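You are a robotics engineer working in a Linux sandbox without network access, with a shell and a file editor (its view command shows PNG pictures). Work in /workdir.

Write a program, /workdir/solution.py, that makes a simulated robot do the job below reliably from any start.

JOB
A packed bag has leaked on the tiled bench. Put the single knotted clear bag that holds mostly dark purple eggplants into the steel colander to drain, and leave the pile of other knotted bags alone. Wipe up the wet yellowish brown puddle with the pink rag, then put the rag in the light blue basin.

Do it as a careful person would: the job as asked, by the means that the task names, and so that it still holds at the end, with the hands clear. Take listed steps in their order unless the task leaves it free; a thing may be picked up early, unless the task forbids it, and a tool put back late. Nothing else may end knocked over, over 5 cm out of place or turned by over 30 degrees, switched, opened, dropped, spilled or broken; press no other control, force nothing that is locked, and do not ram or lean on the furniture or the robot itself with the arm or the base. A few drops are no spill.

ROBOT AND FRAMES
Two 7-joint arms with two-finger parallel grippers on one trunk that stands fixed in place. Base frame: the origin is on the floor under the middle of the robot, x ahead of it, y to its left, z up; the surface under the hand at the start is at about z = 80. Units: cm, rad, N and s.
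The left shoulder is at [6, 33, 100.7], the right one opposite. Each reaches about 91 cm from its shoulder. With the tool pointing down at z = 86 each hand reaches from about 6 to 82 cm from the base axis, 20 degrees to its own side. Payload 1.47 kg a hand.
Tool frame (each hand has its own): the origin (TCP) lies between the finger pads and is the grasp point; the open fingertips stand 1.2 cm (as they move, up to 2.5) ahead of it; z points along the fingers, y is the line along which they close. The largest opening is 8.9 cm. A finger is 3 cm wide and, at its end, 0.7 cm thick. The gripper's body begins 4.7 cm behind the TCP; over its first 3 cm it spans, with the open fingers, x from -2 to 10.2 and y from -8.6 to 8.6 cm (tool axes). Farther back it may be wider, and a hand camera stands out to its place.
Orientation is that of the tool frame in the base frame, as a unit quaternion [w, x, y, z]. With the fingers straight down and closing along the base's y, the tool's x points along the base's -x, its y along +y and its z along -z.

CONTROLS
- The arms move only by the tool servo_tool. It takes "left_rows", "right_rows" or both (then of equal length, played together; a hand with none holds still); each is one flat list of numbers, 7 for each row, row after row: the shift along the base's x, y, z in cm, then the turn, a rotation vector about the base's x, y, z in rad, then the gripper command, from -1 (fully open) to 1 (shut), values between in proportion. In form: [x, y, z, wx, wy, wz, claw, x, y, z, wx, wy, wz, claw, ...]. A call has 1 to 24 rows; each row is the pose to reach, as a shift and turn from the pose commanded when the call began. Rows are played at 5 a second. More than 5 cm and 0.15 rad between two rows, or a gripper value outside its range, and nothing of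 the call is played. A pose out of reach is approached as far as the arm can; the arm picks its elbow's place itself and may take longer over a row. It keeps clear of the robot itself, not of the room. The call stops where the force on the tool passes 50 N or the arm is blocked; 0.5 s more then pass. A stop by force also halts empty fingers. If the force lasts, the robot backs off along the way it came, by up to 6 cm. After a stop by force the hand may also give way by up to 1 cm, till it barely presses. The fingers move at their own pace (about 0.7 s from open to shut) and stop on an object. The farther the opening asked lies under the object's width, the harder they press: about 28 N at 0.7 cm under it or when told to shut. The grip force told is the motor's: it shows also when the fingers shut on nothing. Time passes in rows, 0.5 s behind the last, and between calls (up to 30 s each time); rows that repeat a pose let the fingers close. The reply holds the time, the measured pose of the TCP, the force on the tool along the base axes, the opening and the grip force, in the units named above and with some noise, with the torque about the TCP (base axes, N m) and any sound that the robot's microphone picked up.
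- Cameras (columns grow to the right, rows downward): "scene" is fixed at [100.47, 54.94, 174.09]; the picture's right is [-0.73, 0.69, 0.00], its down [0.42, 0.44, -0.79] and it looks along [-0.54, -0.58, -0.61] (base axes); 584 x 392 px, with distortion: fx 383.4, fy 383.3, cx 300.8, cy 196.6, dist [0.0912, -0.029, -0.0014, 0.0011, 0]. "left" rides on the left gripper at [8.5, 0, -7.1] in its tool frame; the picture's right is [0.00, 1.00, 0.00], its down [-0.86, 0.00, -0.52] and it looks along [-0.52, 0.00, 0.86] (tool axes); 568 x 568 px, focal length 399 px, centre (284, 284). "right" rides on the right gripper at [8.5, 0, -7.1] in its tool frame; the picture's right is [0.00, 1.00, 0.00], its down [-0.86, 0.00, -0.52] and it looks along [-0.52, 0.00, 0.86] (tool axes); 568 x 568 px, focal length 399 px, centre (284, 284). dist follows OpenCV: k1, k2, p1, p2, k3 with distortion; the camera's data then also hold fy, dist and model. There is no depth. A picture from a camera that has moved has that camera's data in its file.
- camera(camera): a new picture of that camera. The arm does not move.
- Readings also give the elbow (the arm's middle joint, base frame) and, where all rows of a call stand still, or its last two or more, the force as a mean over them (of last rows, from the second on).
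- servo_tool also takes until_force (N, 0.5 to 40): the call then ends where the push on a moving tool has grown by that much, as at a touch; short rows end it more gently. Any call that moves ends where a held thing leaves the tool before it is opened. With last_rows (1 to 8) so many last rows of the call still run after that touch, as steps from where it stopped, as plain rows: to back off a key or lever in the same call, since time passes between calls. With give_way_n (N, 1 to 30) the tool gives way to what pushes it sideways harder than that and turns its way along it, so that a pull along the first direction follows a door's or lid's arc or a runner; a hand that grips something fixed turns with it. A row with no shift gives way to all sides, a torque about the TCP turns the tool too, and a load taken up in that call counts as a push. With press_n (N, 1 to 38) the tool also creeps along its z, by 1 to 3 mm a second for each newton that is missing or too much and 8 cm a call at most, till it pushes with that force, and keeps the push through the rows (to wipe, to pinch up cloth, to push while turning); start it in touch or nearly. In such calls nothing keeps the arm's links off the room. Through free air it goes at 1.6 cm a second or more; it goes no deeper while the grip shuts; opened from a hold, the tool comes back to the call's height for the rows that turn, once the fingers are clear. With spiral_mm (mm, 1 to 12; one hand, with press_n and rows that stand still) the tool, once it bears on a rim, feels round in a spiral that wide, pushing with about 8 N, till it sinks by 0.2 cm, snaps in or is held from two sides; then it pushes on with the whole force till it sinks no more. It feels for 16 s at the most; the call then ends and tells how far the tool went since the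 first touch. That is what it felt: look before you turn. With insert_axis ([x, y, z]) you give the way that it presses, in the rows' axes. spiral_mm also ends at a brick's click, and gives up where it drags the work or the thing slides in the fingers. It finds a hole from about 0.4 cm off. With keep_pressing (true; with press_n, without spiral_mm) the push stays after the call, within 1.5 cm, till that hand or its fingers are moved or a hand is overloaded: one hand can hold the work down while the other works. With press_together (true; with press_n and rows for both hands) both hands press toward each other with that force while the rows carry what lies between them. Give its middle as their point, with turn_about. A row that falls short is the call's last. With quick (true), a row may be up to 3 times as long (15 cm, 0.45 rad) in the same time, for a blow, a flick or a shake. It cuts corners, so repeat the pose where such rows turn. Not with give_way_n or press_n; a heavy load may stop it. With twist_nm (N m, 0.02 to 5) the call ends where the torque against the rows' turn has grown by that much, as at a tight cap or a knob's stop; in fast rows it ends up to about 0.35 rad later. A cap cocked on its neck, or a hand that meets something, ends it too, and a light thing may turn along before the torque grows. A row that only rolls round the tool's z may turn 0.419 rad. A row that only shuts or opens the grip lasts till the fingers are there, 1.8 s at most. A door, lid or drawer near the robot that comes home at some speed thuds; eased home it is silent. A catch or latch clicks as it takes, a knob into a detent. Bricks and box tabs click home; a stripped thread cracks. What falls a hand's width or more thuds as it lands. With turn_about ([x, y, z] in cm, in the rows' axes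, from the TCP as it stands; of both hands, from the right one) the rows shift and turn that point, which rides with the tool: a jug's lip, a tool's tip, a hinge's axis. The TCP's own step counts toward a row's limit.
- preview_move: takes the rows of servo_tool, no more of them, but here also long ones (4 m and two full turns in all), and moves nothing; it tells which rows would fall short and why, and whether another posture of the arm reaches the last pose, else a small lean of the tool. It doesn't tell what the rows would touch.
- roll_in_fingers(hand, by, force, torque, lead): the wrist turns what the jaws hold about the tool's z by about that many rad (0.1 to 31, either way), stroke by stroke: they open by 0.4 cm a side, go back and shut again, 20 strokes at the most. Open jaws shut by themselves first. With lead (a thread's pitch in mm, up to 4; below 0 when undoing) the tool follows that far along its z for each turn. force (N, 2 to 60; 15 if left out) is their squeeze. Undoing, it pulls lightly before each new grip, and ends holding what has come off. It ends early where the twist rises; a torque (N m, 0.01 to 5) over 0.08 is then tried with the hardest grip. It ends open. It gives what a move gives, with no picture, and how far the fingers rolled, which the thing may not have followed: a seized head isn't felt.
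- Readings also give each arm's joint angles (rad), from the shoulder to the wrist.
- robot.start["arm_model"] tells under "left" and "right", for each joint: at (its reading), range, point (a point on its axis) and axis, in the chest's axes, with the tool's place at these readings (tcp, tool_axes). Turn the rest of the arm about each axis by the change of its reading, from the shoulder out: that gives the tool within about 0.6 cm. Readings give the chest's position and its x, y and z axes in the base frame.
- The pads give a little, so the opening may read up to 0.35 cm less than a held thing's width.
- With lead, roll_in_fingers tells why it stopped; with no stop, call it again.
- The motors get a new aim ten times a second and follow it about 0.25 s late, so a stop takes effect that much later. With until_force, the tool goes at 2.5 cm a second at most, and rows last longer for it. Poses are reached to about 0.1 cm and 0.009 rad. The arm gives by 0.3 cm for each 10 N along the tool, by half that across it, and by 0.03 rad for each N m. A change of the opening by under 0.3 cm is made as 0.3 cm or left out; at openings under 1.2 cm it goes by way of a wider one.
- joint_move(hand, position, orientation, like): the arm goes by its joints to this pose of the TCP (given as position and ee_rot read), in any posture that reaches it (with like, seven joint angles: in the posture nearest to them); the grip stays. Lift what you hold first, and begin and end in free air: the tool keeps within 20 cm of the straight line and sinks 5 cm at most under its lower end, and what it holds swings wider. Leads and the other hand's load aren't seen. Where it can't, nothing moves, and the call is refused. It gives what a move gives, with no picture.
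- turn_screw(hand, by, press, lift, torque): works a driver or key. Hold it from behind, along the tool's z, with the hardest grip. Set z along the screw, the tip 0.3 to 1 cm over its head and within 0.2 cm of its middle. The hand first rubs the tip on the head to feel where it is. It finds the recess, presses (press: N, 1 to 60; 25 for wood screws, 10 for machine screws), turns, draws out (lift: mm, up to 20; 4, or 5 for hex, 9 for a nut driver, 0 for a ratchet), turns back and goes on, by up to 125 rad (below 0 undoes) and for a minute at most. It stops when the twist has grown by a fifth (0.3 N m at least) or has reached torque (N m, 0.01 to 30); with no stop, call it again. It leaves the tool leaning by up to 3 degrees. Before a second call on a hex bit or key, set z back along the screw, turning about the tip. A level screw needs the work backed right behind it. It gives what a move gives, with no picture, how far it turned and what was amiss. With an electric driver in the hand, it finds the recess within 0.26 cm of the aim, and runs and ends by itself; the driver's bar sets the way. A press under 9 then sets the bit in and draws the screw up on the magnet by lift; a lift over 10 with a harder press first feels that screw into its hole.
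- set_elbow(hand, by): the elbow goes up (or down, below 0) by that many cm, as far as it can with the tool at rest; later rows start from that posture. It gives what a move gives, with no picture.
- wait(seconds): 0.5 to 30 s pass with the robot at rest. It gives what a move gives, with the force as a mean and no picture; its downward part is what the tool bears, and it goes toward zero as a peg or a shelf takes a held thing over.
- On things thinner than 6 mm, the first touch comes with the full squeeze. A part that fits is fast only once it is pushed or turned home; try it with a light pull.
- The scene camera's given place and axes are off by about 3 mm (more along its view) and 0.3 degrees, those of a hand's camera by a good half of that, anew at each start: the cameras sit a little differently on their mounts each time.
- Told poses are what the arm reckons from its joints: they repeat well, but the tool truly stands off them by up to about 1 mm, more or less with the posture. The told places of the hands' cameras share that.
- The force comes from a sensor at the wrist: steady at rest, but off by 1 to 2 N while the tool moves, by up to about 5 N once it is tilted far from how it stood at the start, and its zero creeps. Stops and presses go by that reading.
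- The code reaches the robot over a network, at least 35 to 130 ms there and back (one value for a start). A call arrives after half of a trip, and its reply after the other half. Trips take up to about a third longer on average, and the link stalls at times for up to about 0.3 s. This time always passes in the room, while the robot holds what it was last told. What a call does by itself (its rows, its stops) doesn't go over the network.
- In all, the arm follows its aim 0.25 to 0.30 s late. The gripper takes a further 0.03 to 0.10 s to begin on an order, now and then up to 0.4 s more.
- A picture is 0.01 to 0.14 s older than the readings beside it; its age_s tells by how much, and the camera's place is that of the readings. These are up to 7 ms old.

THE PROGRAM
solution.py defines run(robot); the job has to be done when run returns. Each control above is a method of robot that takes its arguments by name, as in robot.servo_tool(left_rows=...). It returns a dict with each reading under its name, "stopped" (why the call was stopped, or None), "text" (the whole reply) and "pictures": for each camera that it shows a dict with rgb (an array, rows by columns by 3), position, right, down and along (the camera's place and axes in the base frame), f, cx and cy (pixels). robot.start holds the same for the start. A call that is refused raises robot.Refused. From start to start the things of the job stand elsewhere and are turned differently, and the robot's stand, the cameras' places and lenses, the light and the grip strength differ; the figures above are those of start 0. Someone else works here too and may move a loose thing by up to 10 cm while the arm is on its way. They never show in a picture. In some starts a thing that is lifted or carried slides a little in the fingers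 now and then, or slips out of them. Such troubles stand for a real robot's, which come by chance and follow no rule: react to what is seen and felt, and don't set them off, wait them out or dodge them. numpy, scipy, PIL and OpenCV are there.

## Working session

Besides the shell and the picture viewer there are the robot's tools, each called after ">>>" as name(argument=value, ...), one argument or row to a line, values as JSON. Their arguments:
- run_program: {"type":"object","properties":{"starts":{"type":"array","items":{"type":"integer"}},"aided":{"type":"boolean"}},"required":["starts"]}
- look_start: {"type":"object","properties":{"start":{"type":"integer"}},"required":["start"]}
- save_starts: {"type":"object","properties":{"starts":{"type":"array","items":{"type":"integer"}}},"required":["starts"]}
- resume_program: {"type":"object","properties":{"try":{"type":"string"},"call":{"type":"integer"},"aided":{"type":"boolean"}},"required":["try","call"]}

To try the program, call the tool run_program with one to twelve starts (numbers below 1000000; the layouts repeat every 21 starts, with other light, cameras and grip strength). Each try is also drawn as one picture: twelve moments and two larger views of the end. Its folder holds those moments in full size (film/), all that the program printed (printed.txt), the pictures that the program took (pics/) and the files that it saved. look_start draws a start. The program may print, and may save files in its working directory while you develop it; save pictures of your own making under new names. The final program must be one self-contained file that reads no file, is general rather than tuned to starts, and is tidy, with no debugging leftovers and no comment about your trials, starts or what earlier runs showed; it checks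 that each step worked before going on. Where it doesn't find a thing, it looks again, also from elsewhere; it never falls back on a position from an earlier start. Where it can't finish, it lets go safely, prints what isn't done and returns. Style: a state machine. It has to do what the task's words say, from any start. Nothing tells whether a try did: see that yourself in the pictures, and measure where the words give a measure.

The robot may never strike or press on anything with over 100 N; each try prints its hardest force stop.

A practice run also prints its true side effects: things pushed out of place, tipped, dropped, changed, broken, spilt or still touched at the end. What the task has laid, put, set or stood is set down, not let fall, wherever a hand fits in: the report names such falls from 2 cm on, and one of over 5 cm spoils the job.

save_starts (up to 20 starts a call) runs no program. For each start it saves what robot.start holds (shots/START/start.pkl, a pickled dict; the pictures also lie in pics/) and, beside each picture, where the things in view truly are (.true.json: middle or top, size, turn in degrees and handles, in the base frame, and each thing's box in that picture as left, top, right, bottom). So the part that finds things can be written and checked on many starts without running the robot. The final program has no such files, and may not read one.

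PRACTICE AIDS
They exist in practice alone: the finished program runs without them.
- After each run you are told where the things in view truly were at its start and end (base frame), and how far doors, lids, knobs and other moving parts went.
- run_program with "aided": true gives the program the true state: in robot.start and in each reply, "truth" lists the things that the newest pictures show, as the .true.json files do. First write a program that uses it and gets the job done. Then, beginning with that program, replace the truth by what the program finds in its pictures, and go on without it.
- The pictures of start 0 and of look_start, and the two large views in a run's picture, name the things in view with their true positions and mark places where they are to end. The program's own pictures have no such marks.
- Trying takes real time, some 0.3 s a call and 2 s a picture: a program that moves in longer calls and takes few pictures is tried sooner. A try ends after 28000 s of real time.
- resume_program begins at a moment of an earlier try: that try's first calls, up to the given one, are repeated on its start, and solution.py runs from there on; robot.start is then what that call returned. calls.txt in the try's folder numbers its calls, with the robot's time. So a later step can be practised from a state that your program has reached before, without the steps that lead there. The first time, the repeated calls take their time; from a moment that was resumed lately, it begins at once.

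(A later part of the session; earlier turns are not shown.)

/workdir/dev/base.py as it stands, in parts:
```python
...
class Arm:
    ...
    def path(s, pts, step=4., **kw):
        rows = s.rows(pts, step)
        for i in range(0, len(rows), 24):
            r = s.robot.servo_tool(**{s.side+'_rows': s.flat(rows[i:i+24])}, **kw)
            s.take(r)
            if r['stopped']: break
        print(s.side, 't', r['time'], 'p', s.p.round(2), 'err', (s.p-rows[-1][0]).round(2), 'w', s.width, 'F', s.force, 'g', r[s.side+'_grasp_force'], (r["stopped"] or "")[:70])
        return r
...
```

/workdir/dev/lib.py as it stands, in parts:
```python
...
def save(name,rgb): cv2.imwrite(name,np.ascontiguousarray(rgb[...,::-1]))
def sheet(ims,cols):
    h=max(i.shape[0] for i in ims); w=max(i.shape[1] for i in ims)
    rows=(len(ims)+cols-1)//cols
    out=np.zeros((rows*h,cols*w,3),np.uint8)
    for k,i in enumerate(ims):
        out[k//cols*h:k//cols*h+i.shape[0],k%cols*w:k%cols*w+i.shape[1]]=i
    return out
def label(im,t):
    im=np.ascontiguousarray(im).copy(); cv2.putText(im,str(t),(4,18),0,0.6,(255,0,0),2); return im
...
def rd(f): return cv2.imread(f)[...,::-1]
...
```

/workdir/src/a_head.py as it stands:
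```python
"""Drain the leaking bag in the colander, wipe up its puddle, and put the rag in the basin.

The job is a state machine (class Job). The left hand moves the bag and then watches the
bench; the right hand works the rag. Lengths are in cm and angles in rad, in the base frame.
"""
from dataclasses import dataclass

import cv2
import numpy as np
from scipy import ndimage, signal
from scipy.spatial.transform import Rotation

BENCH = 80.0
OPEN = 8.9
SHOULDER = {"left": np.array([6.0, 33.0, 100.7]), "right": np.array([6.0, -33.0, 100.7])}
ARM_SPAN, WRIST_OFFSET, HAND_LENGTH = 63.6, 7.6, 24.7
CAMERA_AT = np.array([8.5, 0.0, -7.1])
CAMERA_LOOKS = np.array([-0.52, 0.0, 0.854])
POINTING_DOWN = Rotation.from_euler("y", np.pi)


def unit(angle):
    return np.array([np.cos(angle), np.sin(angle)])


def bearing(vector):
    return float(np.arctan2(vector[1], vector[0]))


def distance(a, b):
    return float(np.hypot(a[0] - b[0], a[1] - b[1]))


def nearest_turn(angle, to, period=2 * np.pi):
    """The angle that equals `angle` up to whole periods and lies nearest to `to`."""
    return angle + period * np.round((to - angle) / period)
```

>>> run_program(
  starts=[4,10,16,23,28,43,62,75],
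  aided=true,
)

```text
start 4: the program ran to its end; ended at 19 s after 15 calls; force stops 0; side effects: none; picture: runs/010_start4/film.png
truly, at the start (base frame, cm): knotted bag middle [37.8, -9.9, 83.4], turned -89.0 degrees; colander middle [45.0, 32.9, 86.2], turned -150.0 degrees; pink rag middle [86.5, -52.9, 80.9], its own corners [[79.8, -49.3, 80.1], [80.3, -58.7, 80.1], [94.8, -55.4, 80.1], [93.6, -46.1, 80.1]], 46% lying open; small basin middle [54.6, -43.9, 86.0], turned 88.0 degrees; knotted bag middle [32.2, -17.0, 83.9], turned -82.0 degrees
truly, at the end (base frame, cm): knotted bag middle [37.8, -9.9, 83.4], turned -89.0 degrees; colander middle [45.0, 32.9, 86.2], turned -150.0 degrees; pink rag middle [86.5, -52.9, 80.9], its own corners [[79.8, -49.3, 80.1], [80.3, -58.7, 80.1], [94.8, -55.4, 80.1], [93.6, -46.1, 80.1]], 46% lying open; small basin middle [54.6, -43.9, 86.0], turned 88.0 degrees; knotted bag middle [32.2, -17.0, 83.9], turned -82.0 degrees; dotted cloth middle [54.6, -46.0, 80.5], its own corners [[39.3, -58.8, 80.1], [39.3, -29.3, 80.1], [70.6, -30.0, 80.1], [69.6, -62.0, 80.1]], 86% lying open; weathered board middle [74.8, -62.7, 80.8], turned -95.0 degrees; clear bag middle [81.0, 0.0, 86.0], its own corners [[70.5, 9.2, 85.4], [66.8, -0.6, 85.8], [91.9, -8.9, 86.4], [94.8, 1.7, 86.1]], 95% lying open; clear bag middle [80.8, 3.9, 85.4], its own corners [[66.3, 6.0, 85.6], [69.2, -4.8, 85.7], [95.1, 1.8, 85.4], [92.2, 12.3, 83.8]], 99% lying open; cardboard box middle [81.6, 0.3, 86.8], turned -90.0 degrees
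left [('knotted bag', [37.8, -9.9, 83.4]), ('colander', [45.0, 32.9, 86.2]), ('pink rag', [86.5, -52.9, 80.9]), ('small basin', [54.6, -43.9, 86.0]), ('knotted bag', [32.2, -17.0, 83.9])]
right [('knotted bag', [37.8, -9.9, 83.4]), ('colander', [45.0, 32.9, 86.2]), ('pink rag', [86.5, -52.9, 80.9]), ('small basin', [54.6, -43.9, 86.0]), ('knotted bag', [32.2, -17.0, 83.9])]
left [('knotted bag', [37.8, -9.9, 83.4]), ('colander', [45.0, 32.9, 86.2]), ('pink rag', [86.5, -52.9, 80.9]), ('small basin', [54.6, -43.9, 86.0]), ('knotted bag', [32.2, -17.0, 83.9])]
right [('knotted bag', [37.8, -9.9, 83.4]), ('colander', [45.0, 32.9, 86.2]), ('pink rag', [86.5, -52.9, 80.9]), ('small basin', [54.6, -43.9, 86.0]), ('knotted bag', [32.2, -17.0, 83.9])]
left [('knotted bag', [37.8, -9.9, 83.4]), ('colander', [45.0, 32.9, 86.2]), ('pink rag', [86.5, -52.9, 80.9]), ('small basin', [54.6, -43.9, 86.0]), ('knotted bag', [32.2, -17.0, 83.9])]
right [('knotted bag', [37.8, -9.9, 83.4]), ('colander', [45.0, 32.9, 86.2]), ('pink rag', [86.5, -52.9, 80.9]), ('small basin', [54.6, -43.9, 86.0]), ('knotted bag', [32.2, -17.0, 83.9])]
left [('knotted bag', [37.8, -9.9, 83.4]), ('colander', [45.0, 32.9, 86.2]), ('pink rag', [86.5, -52.9, 80.9]), ('small basin', [54.6, -43.9, 86.0])]
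right [('knotted bag', [37.8, -9.9, 83.4]), ('colander', [45.0, 32.9, 86.2]), ('pink rag', [86.5, -52.9, 80.9]), ('small basin', [54.6, -43.9, 86.0])]
left [('knotted bag', [37.8, -9.9, 83.4]), ('colander', [45.0, 32.9, 86.2]), ('pink rag', [86.5, -52.9, 80.9]), ('small basin', [54.6, -43.9, 86.0]), ('knotted bag', [32.2, -17.0, 83.9])]

start 10: the program ran to its end; ended at 18 s after 14 calls; force stops 0; side effects: none; picture: runs/010_start10/film.png
truly, at the start (base frame, cm): knotted bag middle [37.8, -9.9, 83.4], turned -89.0 degrees; colander middle [37.1, 25.3, 86.2], turned 93.0 degrees; pink rag middle [86.5, -52.9, 80.9], its own corners [[79.8, -49.4, 80.1], [80.3, -58.7, 80.1], [94.8, -55.4, 80.1], [93.6, -46.1, 80.1]], 46% lying open; small basin middle [41.9, -56.1, 86.0], turned 89.0 degrees; knotted bag middle [32.2, -17.0, 83.9], turned -82.0 degrees
truly, at the end (base frame, cm): knotted bag middle [37.8, -9.9, 83.4], turned -89.0 degrees; colander middle [37.1, 25.3, 86.2], turned 93.0 degrees; pink rag middle [86.5, -52.9, 80.9], its own corners [[79.8, -49.4, 80.1], [80.3, -58.7, 80.1], [94.8, -55.4, 80.1], [93.6, -46.1, 80.1]], 46% lying open; small basin middle [41.9, -56.1, 86.0], turned 89.0 degrees; knotted bag middle [32.2, -17.0, 83.9], turned -82.0 degrees; dotted cloth middle [41.9, -58.2, 80.5], its own corners [[26.8, -71.2, 80.1], [26.4, -41.7, 80.1], [57.7, -42.0, 80.1], [57.2, -74.2, 80.1]], 87% lying open; clear bag middle [81.0, 0.0, 86.0], its own corners [[70.5, 9.2, 85.4], [66.8, -0.6, 85.8], [91.9, -8.9, 86.4], [94.8, 1.7, 86.1]], 95% lying open; clear bag middle [80.8, 3.9, 85.4], its own corners [[66.3, 6.0, 85.6], [69.2, -4.9, 85.7], [95.1, 1.8, 85.4], [92.2, 12.2, 83.8]], 99% lying open; cardboard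 box middle [81.6, 0.3, 86.8], turned -90.0 degrees
left [('knotted bag', [37.8, -9.9, 83.4]), ('colander', [37.1, 25.3, 86.2]), ('pink rag', [86.5, -52.9, 80.9]), ('small basin', [41.9, -56.1, 86.0]), ('knotted bag', [32.2, -17.0, 83.9])]
right [('knotted bag', [37.8, -9.9, 83.4]), ('colander', [37.1, 25.3, 86.2]), ('pink rag', [86.5, -52.9, 80.9]), ('small basin', [41.9, -56.1, 86.0]), ('knotted bag', [32.2, -17.0, 83.9])]
left [('knotted bag', [37.8, -9.9, 83.4]), ('colander', [37.1, 25.3, 86.2]), ('pink rag', [86.5, -52.9, 80.9]), ('small basin', [41.9, -56.1, 86.0]), ('knotted bag', [32.2, -17.0, 83.9]), ('knotted bag', [81.2, -79.4, 82.2])]
right [('knotted bag', [37.8, -9.9, 83.4]), ('colander', [37.1, 25.3, 86.2]), ('pink rag', [86.5, -52.9, 80.9]), ('small basin', [41.9, -56.1, 86.0]), ('knotted bag', [32.2, -17.0, 83.9]), ('knotted bag', [81.2, -79.4, 82.2])]
left [('knotted bag', [37.8, -9.9, 83.4]), ('colander', [37.1, 25.3, 86.2]), ('pink rag', [86.5, -52.9, 80.9]), ('small basin', [41.9, -56.1, 86.0]), ('knotted bag', [32.2, -17.0, 83.9])]
right [('knotted bag', [37.8, -9.9, 83.4]), ('colander', [37.1, 25.3, 86.2]), ('pink rag', [86.5, -52.9, 80.9]), ('small basin', [41.9, -56.1, 86.0]), ('knotted bag', [32.2, -17.0, 83.9])]
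left [('knotted bag', [37.8, -9.9, 83.4]), ('colander', [37.1, 25.3, 86.2]), ('pink rag', [86.5, -52.9, 80.9]), ('small basin', [41.9, -56.1, 86.0])]
right [('knotted bag', [37.8, -9.9, 83.4]), ('colander', [37.1, 25.3, 86.2]), ('pink rag', [86.5, -52.9, 80.9]), ('small basin', [41.9, -56.1, 86.0])]
left [('knotted bag', [37.8, -9.9, 83.4]), ('colander', [37.1, 25.3, 86.2]), ('pink rag', [86.5, -52.9, 80.9]), ('small basin', [41.9, -56.1, 86.0]), ('knotted bag', [32.2, -17.0, 83.9])]

start 16: the program ran to its end; ended at 18 s after 14 calls; force stops 0; side effects: none; picture: runs/010_start16/film.png
truly, at the start (base frame, cm): knotted bag middle [37.8, -14.9, 83.4], turned -89.0 degrees; colander middle [40.9, 13.7, 86.2], turned 143.0 degrees; pink rag middle [86.5, -57.9, 80.9], its own corners [[79.8, -54.4, 80.1], [80.3, -63.7, 80.1], [94.8, -60.4, 80.1], [93.6, -51.1, 80.1]], 46% lying open; small basin middle [40.6, -58.5, 86.0], turned -144.0 degrees; knotted bag middle [32.2, -22.0, 83.9], turned -82.0 degrees
truly, at the end (base frame, cm): knotted bag middle [37.8, -14.9, 83.4], turned -89.0 degrees; colander middle [40.9, 13.7, 86.2], turned 143.0 degrees; pink rag middle [86.5, -57.9, 80.9], its own corners [[79.8, -54.4, 80.1], [80.3, -63.7, 80.1], [94.8, -60.4, 80.1], [93.6, -51.1, 80.1]], 46% lying open; small basin middle [40.6, -58.5, 86.0], turned -144.0 degrees; knotted bag middle [32.2, -22.0, 83.9], turned -82.0 degrees; dotted cloth middle [42.3, -57.2, 80.5], its own corners [[61.7, -61.5, 80.1], [38.6, -79.6, 80.1], [20.0, -54.5, 79.2], [45.8, -35.5, 80.1]], 87% lying open; clear bag middle [81.0, -5.0, 86.0], its own corners [[70.5, 4.2, 85.4], [66.8, -5.6, 85.8], [91.9, -13.9, 86.4], [94.8, -3.3, 86.1]], 95% lying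 open; clear bag middle [80.8, -1.1, 85.4], its own corners [[66.3, 1.0, 85.6], [69.2, -9.9, 85.7], [95.1, -3.2, 85.4], [92.2, 7.2, 83.8]], 99% lying open; cardboard box middle [81.6, -4.7, 86.8], turned -90.0 degrees
left [('knotted bag', [37.8, -14.9, 83.4]), ('colander', [40.9, 13.7, 86.2]), ('pink rag', [86.5, -57.9, 80.9]), ('small basin', [40.6, -58.5, 86.0]), ('knotted bag', [32.2, -22.0, 83.9])]
right [('knotted bag', [37.8, -14.9, 83.4]), ('colander', [40.9, 13.7, 86.2]), ('pink rag', [86.5, -57.9, 80.9]), ('small basin', [40.6, -58.5, 86.0]), ('knotted bag', [32.2, -22.0, 83.9])]
left [('knotted bag', [37.8, -14.9, 83.4]), ('colander', [40.9, 13.7, 86.2]), ('pink rag', [86.5, -57.9, 80.9]), ('small basin', [40.6, -58.5, 86.0]), ('knotted bag', [32.2, -22.0, 83.9]), ('knotted bag', [81.2, -84.4, 82.2])]
right [('knotted bag', [37.8, -14.9, 83.4]), ('colander', [40.9, 13.7, 86.2]), ('pink rag', [86.5, -57.9, 80.9]), ('small basin', [40.6, -58.5, 86.0]), ('knotted bag', [32.2, -22.0, 83.9]), ('knotted bag', [81.2, -84.4, 82.2])]
left [('knotted bag', [37.8, -14.9, 83.4]), ('colander', [40.9, 13.7, 86.2]), ('pink rag', [86.5, -57.9, 80.9]), ('small basin', [40.6, -58.5, 86.0]), ('knotted bag', [32.2, -22.0, 83.9])]
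right [('knotted bag', [37.8, -14.9, 83.4]), ('colander', [40.9, 13.7, 86.2]), ('pink rag', [86.5, -57.9, 80.9]), ('small basin', [40.6, -58.5, 86.0]), ('knotted bag', [32.2, -22.0, 83.9])]
left [('knotted bag', [37.8, -14.9, 83.4]), ('colander', [40.9, 13.7, 86.2]), ('pink rag', [86.5, -57.9, 80.9]), ('small basin', [40.6, -58.5, 86.0]), ('knotted bag', [32.2, -22.0, 83.9])]
right [('knotted bag', [37.8, -14.9, 83.4]), ('colander', [40.9, 13.7, 86.2]), ('pink rag', [86.5, -57.9, 80.9]), ('small basin', [40.6, -58.5, 86.0]), ('knotted bag', [32.2, -22.0, 83.9])]
left [('knotted bag', [37.8, -14.9, 83.4]), ('colander', [40.9, 13.7, 86.2]), ('pink rag', [86.5, -57.9, 80.9]), ('small basin', [40.6, -58.5, 86.0]), ('knotted bag', [32.2, -22.0, 83.9])]

start 23: the program ran to its end; ended at 20 s after 14 calls; force stops 0; side effects: none; picture: runs/010_start23/film.png
truly, at the start (base frame, cm): knotted bag middle [37.8, -19.9, 83.4], turned -89.0 degrees; colander middle [37.9, 5.6, 86.2], turned 117.0 degrees; pink rag middle [86.5, -62.9, 80.9], its own corners [[79.8, -59.3, 80.1], [80.3, -68.7, 80.1], [94.8, -65.4, 80.1], [93.6, -56.1, 80.1]], 46% lying open; small basin middle [33.7, -68.1, 86.0], turned 45.0 degrees; knotted bag middle [32.2, -27.0, 83.9], turned -82.0 degrees
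truly, at the end (base frame, cm): knotted bag middle [37.8, -19.9, 83.4], turned -89.0 degrees; colander middle [37.9, 5.6, 86.2], turned 117.0 degrees; pink rag middle [86.5, -62.9, 80.9], its own corners [[79.8, -59.3, 80.1], [80.3, -68.7, 80.1], [94.8, -65.4, 80.1], [93.6, -56.1, 80.1]], 46% lying open; small basin middle [33.7, -68.1, 86.0], turned 45.0 degrees; knotted bag middle [32.2, -27.0, 83.9], turned -82.0 degrees; dotted cloth middle [32.5, -69.8, 79.6], its own corners [[18.7, -72.7, 69.6], [32.3, -47.0, 80.1], [54.9, -69.1, 80.1], [31.0, -91.5, 80.1]], 79% lying open; clear bag middle [81.0, -10.0, 86.0], its own corners [[70.5, -0.8, 85.4], [66.8, -10.6, 85.8], [91.9, -18.9, 86.4], [94.8, -8.3, 86.1]], 95% lying open; clear bag middle [80.8, -6.1, 85.4], its own corners [[66.3, -4.0, 85.6], [69.2, -14.8, 85.7], [95.1, -8.2, 85.4], [92.2, 2.3, 83.8]], 99% lying open; cardboard box middle [81.6, -9.7, 86.8], turned -90.0 degrees; welded bag block middle [82.5, -11.5, 84.2], turned -88.0 degrees
left [('knotted bag', [37.8, -19.9, 83.4]), ('colander', [37.9, 5.6, 86.2]), ('pink rag', [86.5, -62.9, 80.9]), ('small basin', [33.7, -68.1, 86.0]), ('knotted bag', [32.2, -27.0, 83.9])]
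right [('knotted bag', [37.8, -19.9, 83.4]), ('colander', [37.9, 5.6, 86.2]), ('pink rag', [86.5, -62.9, 80.9]), ('small basin', [33.7, -68.1, 86.0]), ('knotted bag', [32.2, -27.0, 83.9])]
left [('knotted bag', [37.8, -19.9, 83.4]), ('colander', [37.9, 5.6, 86.2]), ('pink rag', [86.5, -62.9, 80.9]), ('small basin', [33.7, -68.1, 86.0]), ('knotted bag', [32.2, -27.0, 83.9]), ('knotted bag', [81.2, -89.3, 82.2])]
right [('knotted bag', [37.8, -19.9, 83.4]), ('colander', [37.9, 5.6, 86.2]), ('pink rag', [86.5, -62.9, 80.9]), ('small basin', [33.7, -68.1, 86.0]), ('knotted bag', [32.2, -27.0, 83.9]), ('knotted bag', [81.2, -89.3, 82.2])]
left [('knotted bag', [37.8, -19.9, 83.4]), ('colander', [37.9, 5.6, 86.2]), ('pink rag', [86.5, -62.9, 80.9]), ('small basin', [33.7, -68.1, 86.0]), ('knotted bag', [32.2, -27.0, 83.9])]
right [('knotted bag', [37.8, -19.9, 83.4]), ('colander', [37.9, 5.6, 86.2]), ('pink rag', [86.5, -62.9, 80.9]), ('small basin', [33.7, -68.1, 86.0]), ('knotted bag', [32.2, -27.0, 83.9])]
left [('knotted bag', [37.8, -19.9, 83.4]), ('colander', [37.9, 5.6, 86.2]), ('pink rag', [86.5, -62.9, 80.9]), ('small basin', [33.7, -68.1, 86.0]), ('knotted bag', [32.2, -27.0, 83.9])]
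right [('knotted bag', [37.8, -19.9, 83.4]), ('colander', [37.9, 5.6, 86.2]), ('pink rag', [86.5, -62.9, 80.9]), ('small basin', [33.7, -68.1, 86.0]), ('knotted bag', [32.2, -27.0, 83.9])]
left [('knotted bag', [37.8, -19.9, 83.4]), ('colander', [37.9, 5.6, 86.2]), ('pink rag', [86.5, -62.9, 80.9]), ('small basin', [33.7, -68.1, 86.0]), ('knotted bag', [32.2, -27.0, 83.9])]

start 28: the program ran to its end; ended at 18 s after 14 calls; force stops 0; side effects: none; picture: runs/010_start28/film.png
truly, at the start (base frame, cm): knotted bag middle [37.8, -19.9, 83.4], turned -89.0 degrees; colander middle [51.4, 25.8, 86.2], turned 7.0 degrees; pink rag middle [86.5, -62.9, 80.9], its own corners [[79.8, -59.3, 80.1], [80.3, -68.7, 80.1], [94.8, -65.4, 80.1], [93.6, -56.1, 80.1]], 46% lying open; small basin middle [43.1, -68.6, 86.0], turned 57.0 degrees; knotted bag middle [32.2, -27.0, 83.9], turned -82.0 degrees
truly, at the end (base frame, cm): knotted bag middle [37.8, -19.9, 83.4], turned -89.0 degrees; colander middle [51.4, 25.8, 86.2], turned 7.0 degrees; pink rag middle [86.5, -62.9, 80.9], its own corners [[79.8, -59.3, 80.1], [80.3, -68.7, 80.1], [94.8, -65.4, 80.1], [93.6, -56.1, 80.1]], 46% lying open; small basin middle [43.1, -68.6, 86.0], turned 57.0 degrees; knotted bag middle [32.2, -27.0, 83.9], turned -82.0 degrees; dotted cloth middle [42.0, -70.4, 80.5], its own corners [[22.3, -73.0, 80.1], [37.7, -48.3, 80.1], [64.0, -65.2, 80.1], [46.1, -92.1, 80.1]], 86% lying open; clear bag middle [81.0, -10.0, 86.0], its own corners [[70.5, -0.8, 85.4], [66.8, -10.6, 85.8], [91.9, -18.9, 86.4], [94.8, -8.3, 86.1]], 95% lying open; weathered board middle [74.8, -72.7, 80.8], turned -95.0 degrees; clear bag middle [80.8, -6.1, 85.4], its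 own corners [[66.3, -4.0, 85.6], [69.2, -14.8, 85.7], [95.1, -8.2, 85.4], [92.2, 2.3, 83.8]], 99% lying open; cardboard box middle [81.6, -9.7, 86.8], turned -90.0 degrees
left [('knotted bag', [37.8, -19.9, 83.4]), ('colander', [51.4, 25.8, 86.2]), ('pink rag', [86.5, -62.9, 80.9]), ('small basin', [43.1, -68.6, 86.0]), ('knotted bag', [32.2, -27.0, 83.9])]
right [('knotted bag', [37.8, -19.9, 83.4]), ('colander', [51.4, 25.8, 86.2]), ('pink rag', [86.5, -62.9, 80.9]), ('small basin', [43.1, -68.6, 86.0]), ('knotted bag', [32.2, -27.0, 83.9])]
left [('knotted bag', [37.8, -19.9, 83.4]), ('colander', [51.4, 25.8, 86.2]), ('pink rag', [86.5, -62.9, 80.9]), ('small basin', [43.1, -68.6, 86.0]), ('knotted bag', [32.2, -27.0, 83.9]), ('knotted bag', [81.2, -89.3, 82.2])]
right [('knotted bag', [37.8, -19.9, 83.4]), ('colander', [51.4, 25.8, 86.2]), ('pink rag', [86.5, -62.9, 80.9]), ('small basin', [43.1, -68.6, 86.0]), ('knotted bag', [32.2, -27.0, 83.9]), ('knotted bag', [81.2, -89.3, 82.2])]
left [('knotted bag', [37.8, -19.9, 83.4]), ('colander', [51.4, 25.8, 86.2]), ('pink rag', [86.5, -62.9, 80.9]), ('small basin', [43.1, -68.6, 86.0]), ('knotted bag', [32.2, -27.0, 83.9])]
right [('knotted bag', [37.8, -19.9, 83.4]), ('colander', [51.4, 25.8, 86.2]), ('pink rag', [86.5, -62.9, 80.9]), ('small basin', [43.1, -68.6, 86.0]), ('knotted bag', [32.2, -27.0, 83.9])]
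left [('knotted bag', [37.8, -19.9, 83.4]), ('colander', [51.4, 25.8, 86.2]), ('pink rag', [86.5, -62.9, 80.9]), ('small basin', [43.1, -68.6, 86.0])]
right [('knotted bag', [37.8, -19.9, 83.4]), ('colander', [51.4, 25.8, 86.2]), ('pink rag', [86.5, -62.9, 80.9]), ('small basin', [43.1, -68.6, 86.0])]
left [('knotted bag', [37.8, -19.9, 83.4]), ('colander', [51.4, 25.8, 86.2]), ('pink rag', [86.5, -62.9, 80.9]), ('small basin', [43.1, -68.6, 86.0]), ('knotted bag', [32.2, -27.0, 83.9])]

start 43: the program ran to its end; ended at 23 s after 15 calls; force stops 0; side effects: none; picture: runs/010_start43/film.png
truly, at the start (base frame, cm): knotted bag middle [37.8, 5.1, 83.4], turned -89.0 degrees; colander middle [49.9, 49.3, 86.2], turned 77.0 degrees; pink rag middle [86.5, -37.9, 80.9], its own corners [[79.8, -34.4, 80.1], [80.3, -43.7, 80.1], [94.8, -40.4, 80.1], [93.6, -31.1, 80.1]], 46% lying open; small basin middle [41.6, -38.6, 86.0], turned -177.0 degrees; knotted bag middle [32.2, -2.0, 83.9], turned -82.0 degrees
truly, at the end (base frame, cm): knotted bag middle [37.8, 5.1, 83.4], turned -89.0 degrees; colander middle [49.9, 49.3, 86.2], turned 77.0 degrees; pink rag middle [86.5, -37.9, 80.9], its own corners [[79.8, -34.4, 80.1], [80.3, -43.7, 80.1], [94.8, -40.4, 80.1], [93.6, -31.1, 80.1]], 46% lying open; small basin middle [41.6, -38.6, 86.0], turned -177.0 degrees; knotted bag middle [32.2, -2.0, 83.9], turned -82.0 degrees; dotted cloth middle [43.7, -38.4, 80.5], its own corners [[57.7, -52.8, 80.1], [28.3, -55.0, 80.1], [26.5, -23.7, 80.1], [58.6, -22.2, 80.1]], 86% lying open; clear bag middle [81.0, 15.0, 86.0], its own corners [[70.5, 24.2, 85.4], [66.8, 14.4, 85.8], [91.9, 6.1, 86.4], [94.8, 16.7, 86.1]], 95% lying open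; clear bag middle [80.8, 18.9, 85.4], its own corners [[66.3, 21.0, 85.6], [69.2, 10.1, 85.7], [95.1, 16.8, 85.4], [92.2, 27.2, 83.8]], 99% lying open; cardboard box middle [81.6, 15.3, 86.8], turned -90.0 degrees
truly, parts that move: zero screw turns from -150 (shut) to 150 (open) degrees: 0 at the start, 0 to 0 on the way, 0 at the end
left [('knotted bag', [37.8, 5.1, 83.4]), ('colander', [49.9, 49.3, 86.2]), ('pink rag', [86.5, -37.9, 80.9]), ('small basin', [41.6, -38.6, 86.0]), ('knotted bag', [32.2, -2.0, 83.9]), ('knotted bag', [76.1, -73.4, 89.6])]
right [('knotted bag', [37.8, 5.1, 83.4]), ('colander', [49.9, 49.3, 86.2]), ('pink rag', [86.5, -37.9, 80.9]), ('small basin', [41.6, -38.6, 86.0]), ('knotted bag', [32.2, -2.0, 83.9]), ('knotted bag', [76.1, -73.4, 89.6])]
left [('knotted bag', [37.8, 5.1, 83.4]), ('colander', [49.9, 49.3, 86.2]), ('pink rag', [86.5, -37.9, 80.9]), ('small basin', [41.6, -38.6, 86.0]), ('knotted bag', [32.2, -2.0, 83.9]), ('knotted bag', [81.2, -64.4, 82.2])]
right [('knotted bag', [37.8, 5.1, 83.4]), ('colander', [49.9, 49.3, 86.2]), ('pink rag', [86.5, -37.9, 80.9]), ('small basin', [41.6, -38.6, 86.0]), ('knotted bag', [32.2, -2.0, 83.9]), ('knotted bag', [81.2, -64.4, 82.2])]
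left [('knotted bag', [37.8, 5.1, 83.4]), ('colander', [49.9, 49.3, 86.2]), ('pink rag', [86.5, -37.9, 80.9]), ('small basin', [41.6, -38.6, 86.0]), ('knotted bag', [32.2, -2.0, 83.9])]
right [('knotted bag', [37.8, 5.1, 83.4]), ('colander', [49.9, 49.3, 86.2]), ('pink rag', [86.5, -37.9, 80.9]), ('small basin', [41.6, -38.6, 86.0]), ('knotted bag', [32.2, -2.0, 83.9])]
left [('knotted bag', [37.8, 5.1, 83.4]), ('colander', [49.9, 49.3, 86.2]), ('pink rag', [86.5, -37.9, 80.9]), ('small basin', [41.6, -38.6, 86.0])]
right [('knotted bag', [37.8, 5.1, 83.4]), ('colander', [49.9, 49.3, 86.2]), ('pink rag', [86.5, -37.9, 80.9]), ('small basin', [41.6, -38.6, 86.0])]
left [('knotted bag', [37.8, 5.1, 83.4]), ('colander', [49.9, 49.3, 86.2]), ('pink rag', [86.5, -37.9, 80.9]), ('small basin', [41.6, -38.6, 86.0]), ('knotted bag', [32.2, -2.0, 83.9])]

start 62: the program ran to its end; ended at 19 s after 14 calls; force stops 0; side effects: none; picture: runs/010_start62/film.png
truly, at the start (base frame, cm): knotted bag middle [37.8, -14.9, 83.4], turned -89.0 degrees; colander middle [48.6, 30.7, 86.2], turned 175.0 degrees; pink rag middle [86.5, -57.9, 80.9], its own corners [[79.8, -54.4, 80.1], [80.3, -63.7, 80.1], [94.8, -60.4, 80.1], [93.6, -51.1, 80.1]], 46% lying open; small basin middle [44.4, -55.5, 86.0], turned -8.0 degrees; knotted bag middle [32.2, -22.0, 83.9], turned -82.0 degrees; dotted cloth middle [42.2, -55.3, 80.5], its own corners [[31.1, -38.7, 80.1], [60.6, -41.9, 80.1], [56.5, -73.0, 80.1], [24.5, -68.4, 80.1]], 87% lying open
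truly, at the end (base frame, cm): knotted bag middle [37.8, -14.9, 83.4], turned -89.0 degrees; colander middle [48.6, 30.7, 86.2], turned 175.0 degrees; pink rag middle [86.5, -57.9, 80.9], its own corners [[79.8, -54.4, 80.1], [80.3, -63.7, 80.1], [94.8, -60.4, 80.1], [93.6, -51.1, 80.1]], 46% lying open; small basin middle [44.4, -55.5, 86.0], turned -8.0 degrees; knotted bag middle [32.2, -22.0, 83.9], turned -82.0 degrees; dotted cloth middle [42.2, -55.3, 80.5], its own corners [[31.1, -38.7, 80.1], [60.6, -41.9, 80.1], [56.5, -73.0, 80.1], [24.5, -68.4, 80.1]], 87% lying open; clear bag middle [81.0, -5.0, 86.0], its own corners [[70.5, 4.2, 85.4], [66.8, -5.6, 85.8], [91.9, -13.9, 86.4], [94.8, -3.3, 86.1]], 95% lying open; clear bag middle [80.8, -1.1, 85.4], its own corners [[66.3, 1.0, 85.6], [69.2, -9.9, 85.7], [95.1, -3.2, 85.4], [92.2, 7.2, 83.8]], 99% lying open; cardboard box middle [81.6, -4.7, 86.8], turned -90.0 degrees
truly, parts that move: zero screw turns from -150 (shut) to 150 (open) degrees: 0 at the start, 0 to 0 on the way, 0 at the end
left [('knotted bag', [37.8, -14.9, 83.4]), ('colander', [48.6, 30.7, 86.2]), ('pink rag', [86.5, -57.9, 80.9]), ('small basin', [44.4, -55.5, 86.0]), ('knotted bag', [32.2, -22.0, 83.9])]
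right [('knotted bag', [37.8, -14.9, 83.4]), ('colander', [48.6, 30.7, 86.2]), ('pink rag', [86.5, -57.9, 80.9]), ('small basin', [44.4, -55.5, 86.0]), ('knotted bag', [32.2, -22.0, 83.9])]
left [('knotted bag', [37.8, -14.9, 83.4]), ('colander', [48.6, 30.7, 86.2]), ('pink rag', [86.5, -57.9, 80.9]), ('small basin', [44.4, -55.5, 86.0]), ('knotted bag', [32.2, -22.0, 83.9]), ('knotted bag', [81.2, -84.4, 82.2])]
right [('knotted bag', [37.8, -14.9, 83.4]), ('colander', [48.6, 30.7, 86.2]), ('pink rag', [86.5, -57.9, 80.9]), ('small basin', [44.4, -55.5, 86.0]), ('knotted bag', [32.2, -22.0, 83.9]), ('knotted bag', [81.2, -84.4, 82.2])]
left [('knotted bag', [37.8, -14.9, 83.4]), ('colander', [48.6, 30.7, 86.2]), ('pink rag', [86.5, -57.9, 80.9]), ('small basin', [44.4, -55.5, 86.0]), ('knotted bag', [32.2, -22.0, 83.9])]
right [('knotted bag', [37.8, -14.9, 83.4]), ('colander', [48.6, 30.7, 86.2]), ('pink rag', [86.5, -57.9, 80.9]), ('small basin', [44.4, -55.5, 86.0]), ('knotted bag', [32.2, -22.0, 83.9])]
left [('knotted bag', [37.8, -14.9, 83.4]), ('colander', [48.6, 30.7, 86.2]), ('pink rag', [86.5, -57.9, 80.9]), ('small basin', [44.4, -55.5, 86.0])]
right [('knotted bag', [37.8, -14.9, 83.4]), ('colander', [48.6, 30.7, 86.2]), ('pink rag', [86.5, -57.9, 80.9]), ('small basin', [44.4, -55.5, 86.0])]
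left [('knotted bag', [37.8, -14.9, 83.4]), ('colander', [48.6, 30.7, 86.2]), ('pink rag', [86.5, -57.9, 80.9]), ('small basin', [44.4, -55.5, 86.0]), ('knotted bag', [32.2, -22.0, 83.9])]

start 75: the program ran to its end; ended at 20 s after 14 calls; force stops 0; side effects: none; picture: runs/010_start75/film.png
truly, at the start (base frame, cm): knotted bag middle [37.8, -9.9, 83.4], turned -89.0 degrees; colander middle [40.9, 19.2, 86.2], turned -137.0 degrees; pink rag middle [86.5, -52.9, 80.9], its own corners [[79.8, -49.4, 80.1], [80.3, -58.7, 80.1], [94.8, -55.4, 80.1], [93.6, -46.1, 80.1]], 46% lying open; small basin middle [44.4, -59.1, 86.0], turned -171.0 degrees; dotted cloth middle [46.4, -58.7, 80.5], its own corners [[61.7, -71.5, 80.1], [32.9, -76.8, 80.1], [27.8, -45.9, 80.1], [59.6, -41.1, 80.1]], 86% lying open; knotted bag middle [32.2, -17.0, 83.9], turned -82.0 degrees
truly, at the end (base frame, cm): knotted bag middle [37.8, -9.9, 83.4], turned -89.0 degrees; colander middle [40.9, 19.2, 86.2], turned -137.0 degrees; pink rag middle [86.5, -52.9, 80.9], its own corners [[79.8, -49.4, 80.1], [80.3, -58.7, 80.1], [94.8, -55.4, 80.1], [93.6, -46.1, 80.1]], 46% lying open; small basin middle [44.4, -59.1, 86.0], turned -171.0 degrees; knotted bag middle [32.2, -17.0, 83.9], turned -82.0 degrees; dotted cloth middle [46.4, -58.7, 80.5], its own corners [[61.7, -71.5, 80.1], [32.9, -76.8, 80.1], [27.8, -45.9, 80.1], [59.6, -41.1, 80.1]], 86% lying open; clear bag middle [81.0, 0.0, 86.0], its own corners [[70.5, 9.2, 85.4], [66.8, -0.6, 85.8], [91.9, -8.9, 86.4], [94.8, 1.7, 86.1]], 95% lying open; weathered board middle [74.8, -62.7, 80.8], turned -95.0 degrees; clear bag middle [80.8, 3.9, 85.4], its own corners [[66.3, 6.0, 85.6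], [69.2, -4.9, 85.7], [95.1, 1.8, 85.4], [92.2, 12.2, 83.8]], 99% lying open; cardboard box middle [81.6, 0.3, 86.8], turned -90.0 degrees
left [('knotted bag', [37.8, -9.9, 83.4]), ('colander', [40.9, 19.2, 86.2]), ('pink rag', [86.5, -52.9, 80.9]), ('small basin', [44.4, -59.1, 86.0]), ('knotted bag', [32.2, -17.0, 83.9])]
right [('knotted bag', [37.8, -9.9, 83.4]), ('colander', [40.9, 19.2, 86.2]), ('pink rag', [86.5, -52.9, 80.9]), ('small basin', [44.4, -59.1, 86.0]), ('knotted bag', [32.2, -17.0, 83.9])]
left [('knotted bag', [37.8, -9.9, 83.4]), ('colander', [40.9, 19.2, 86.2]), ('pink rag', [86.5, -52.9, 80.9]), ('small basin', [44.4, -59.1, 86.0]), ('knotted bag', [32.2, -17.0, 83.9])]
right [('knotted bag', [37.8, -9.9, 83.4]), ('colander', [40.9, 19.2, 86.2]), ('pink rag', [86.5, -52.9, 80.9]), ('small basin', [44.4, -59.1, 86.0]), ('knotted bag', [32.2, -17.0, 83.9])]
left [('knotted bag', [37.8, -9.9, 83.4]), ('colander', [40.9, 19.2, 86.2]), ('pink rag', [86.5, -52.9, 80.9]), ('small basin', [44.4, -59.1, 86.0]), ('knotted bag', [32.2, -17.0, 83.9])]
right [('knotted bag', [37.8, -9.9, 83.4]), ('colander', [40.9, 19.2, 86.2]), ('pink rag', [86.5, -52.9, 80.9]), ('small basin', [44.4, -59.1, 86.0]), ('knotted bag', [32.2, -17.0, 83.9])]
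left [('knotted bag', [37.8, -9.9, 83.4]), ('colander', [40.9, 19.2, 86.2]), ('pink rag', [86.5, -52.9, 80.9]), ('small basin', [44.4, -59.1, 86.0]), ('knotted bag', [32.2, -17.0, 83.9])]
right [('knotted bag', [37.8, -9.9, 83.4]), ('colander', [40.9, 19.2, 86.2]), ('pink rag', [86.5, -52.9, 80.9]), ('small basin', [44.4, -59.1, 86.0]), ('knotted bag', [32.2, -17.0, 83.9])]
left [('knotted bag', [37.8, -9.9, 83.4]), ('colander', [40.9, 19.2, 86.2]), ('pink rag', [86.5, -52.9, 80.9]), ('small basin', [44.4, -59.1, 86.0]), ('knotted bag', [32.2, -17.0, 83.9])]
```

```bash
cd /workdir/dev
python3 -c "
from lib import *
ims=[]
for r in ('010_start4','010_start23'):
    fs=sorted(glob.glob(f'/workdir/runs/{r}/pics/*.png'))[3:]
    fs=[f for f in fs if 'left' in f]+[f for f in fs if 'right' in f][1:]
    ims+=[label(cv2.resize(rd(f),(400,400),interpolation=cv2.INTER_AREA),os.path.basename(f)) for f in fs]
save('s0.png',sheet(ims,4))"
```

```text
(no output)
```

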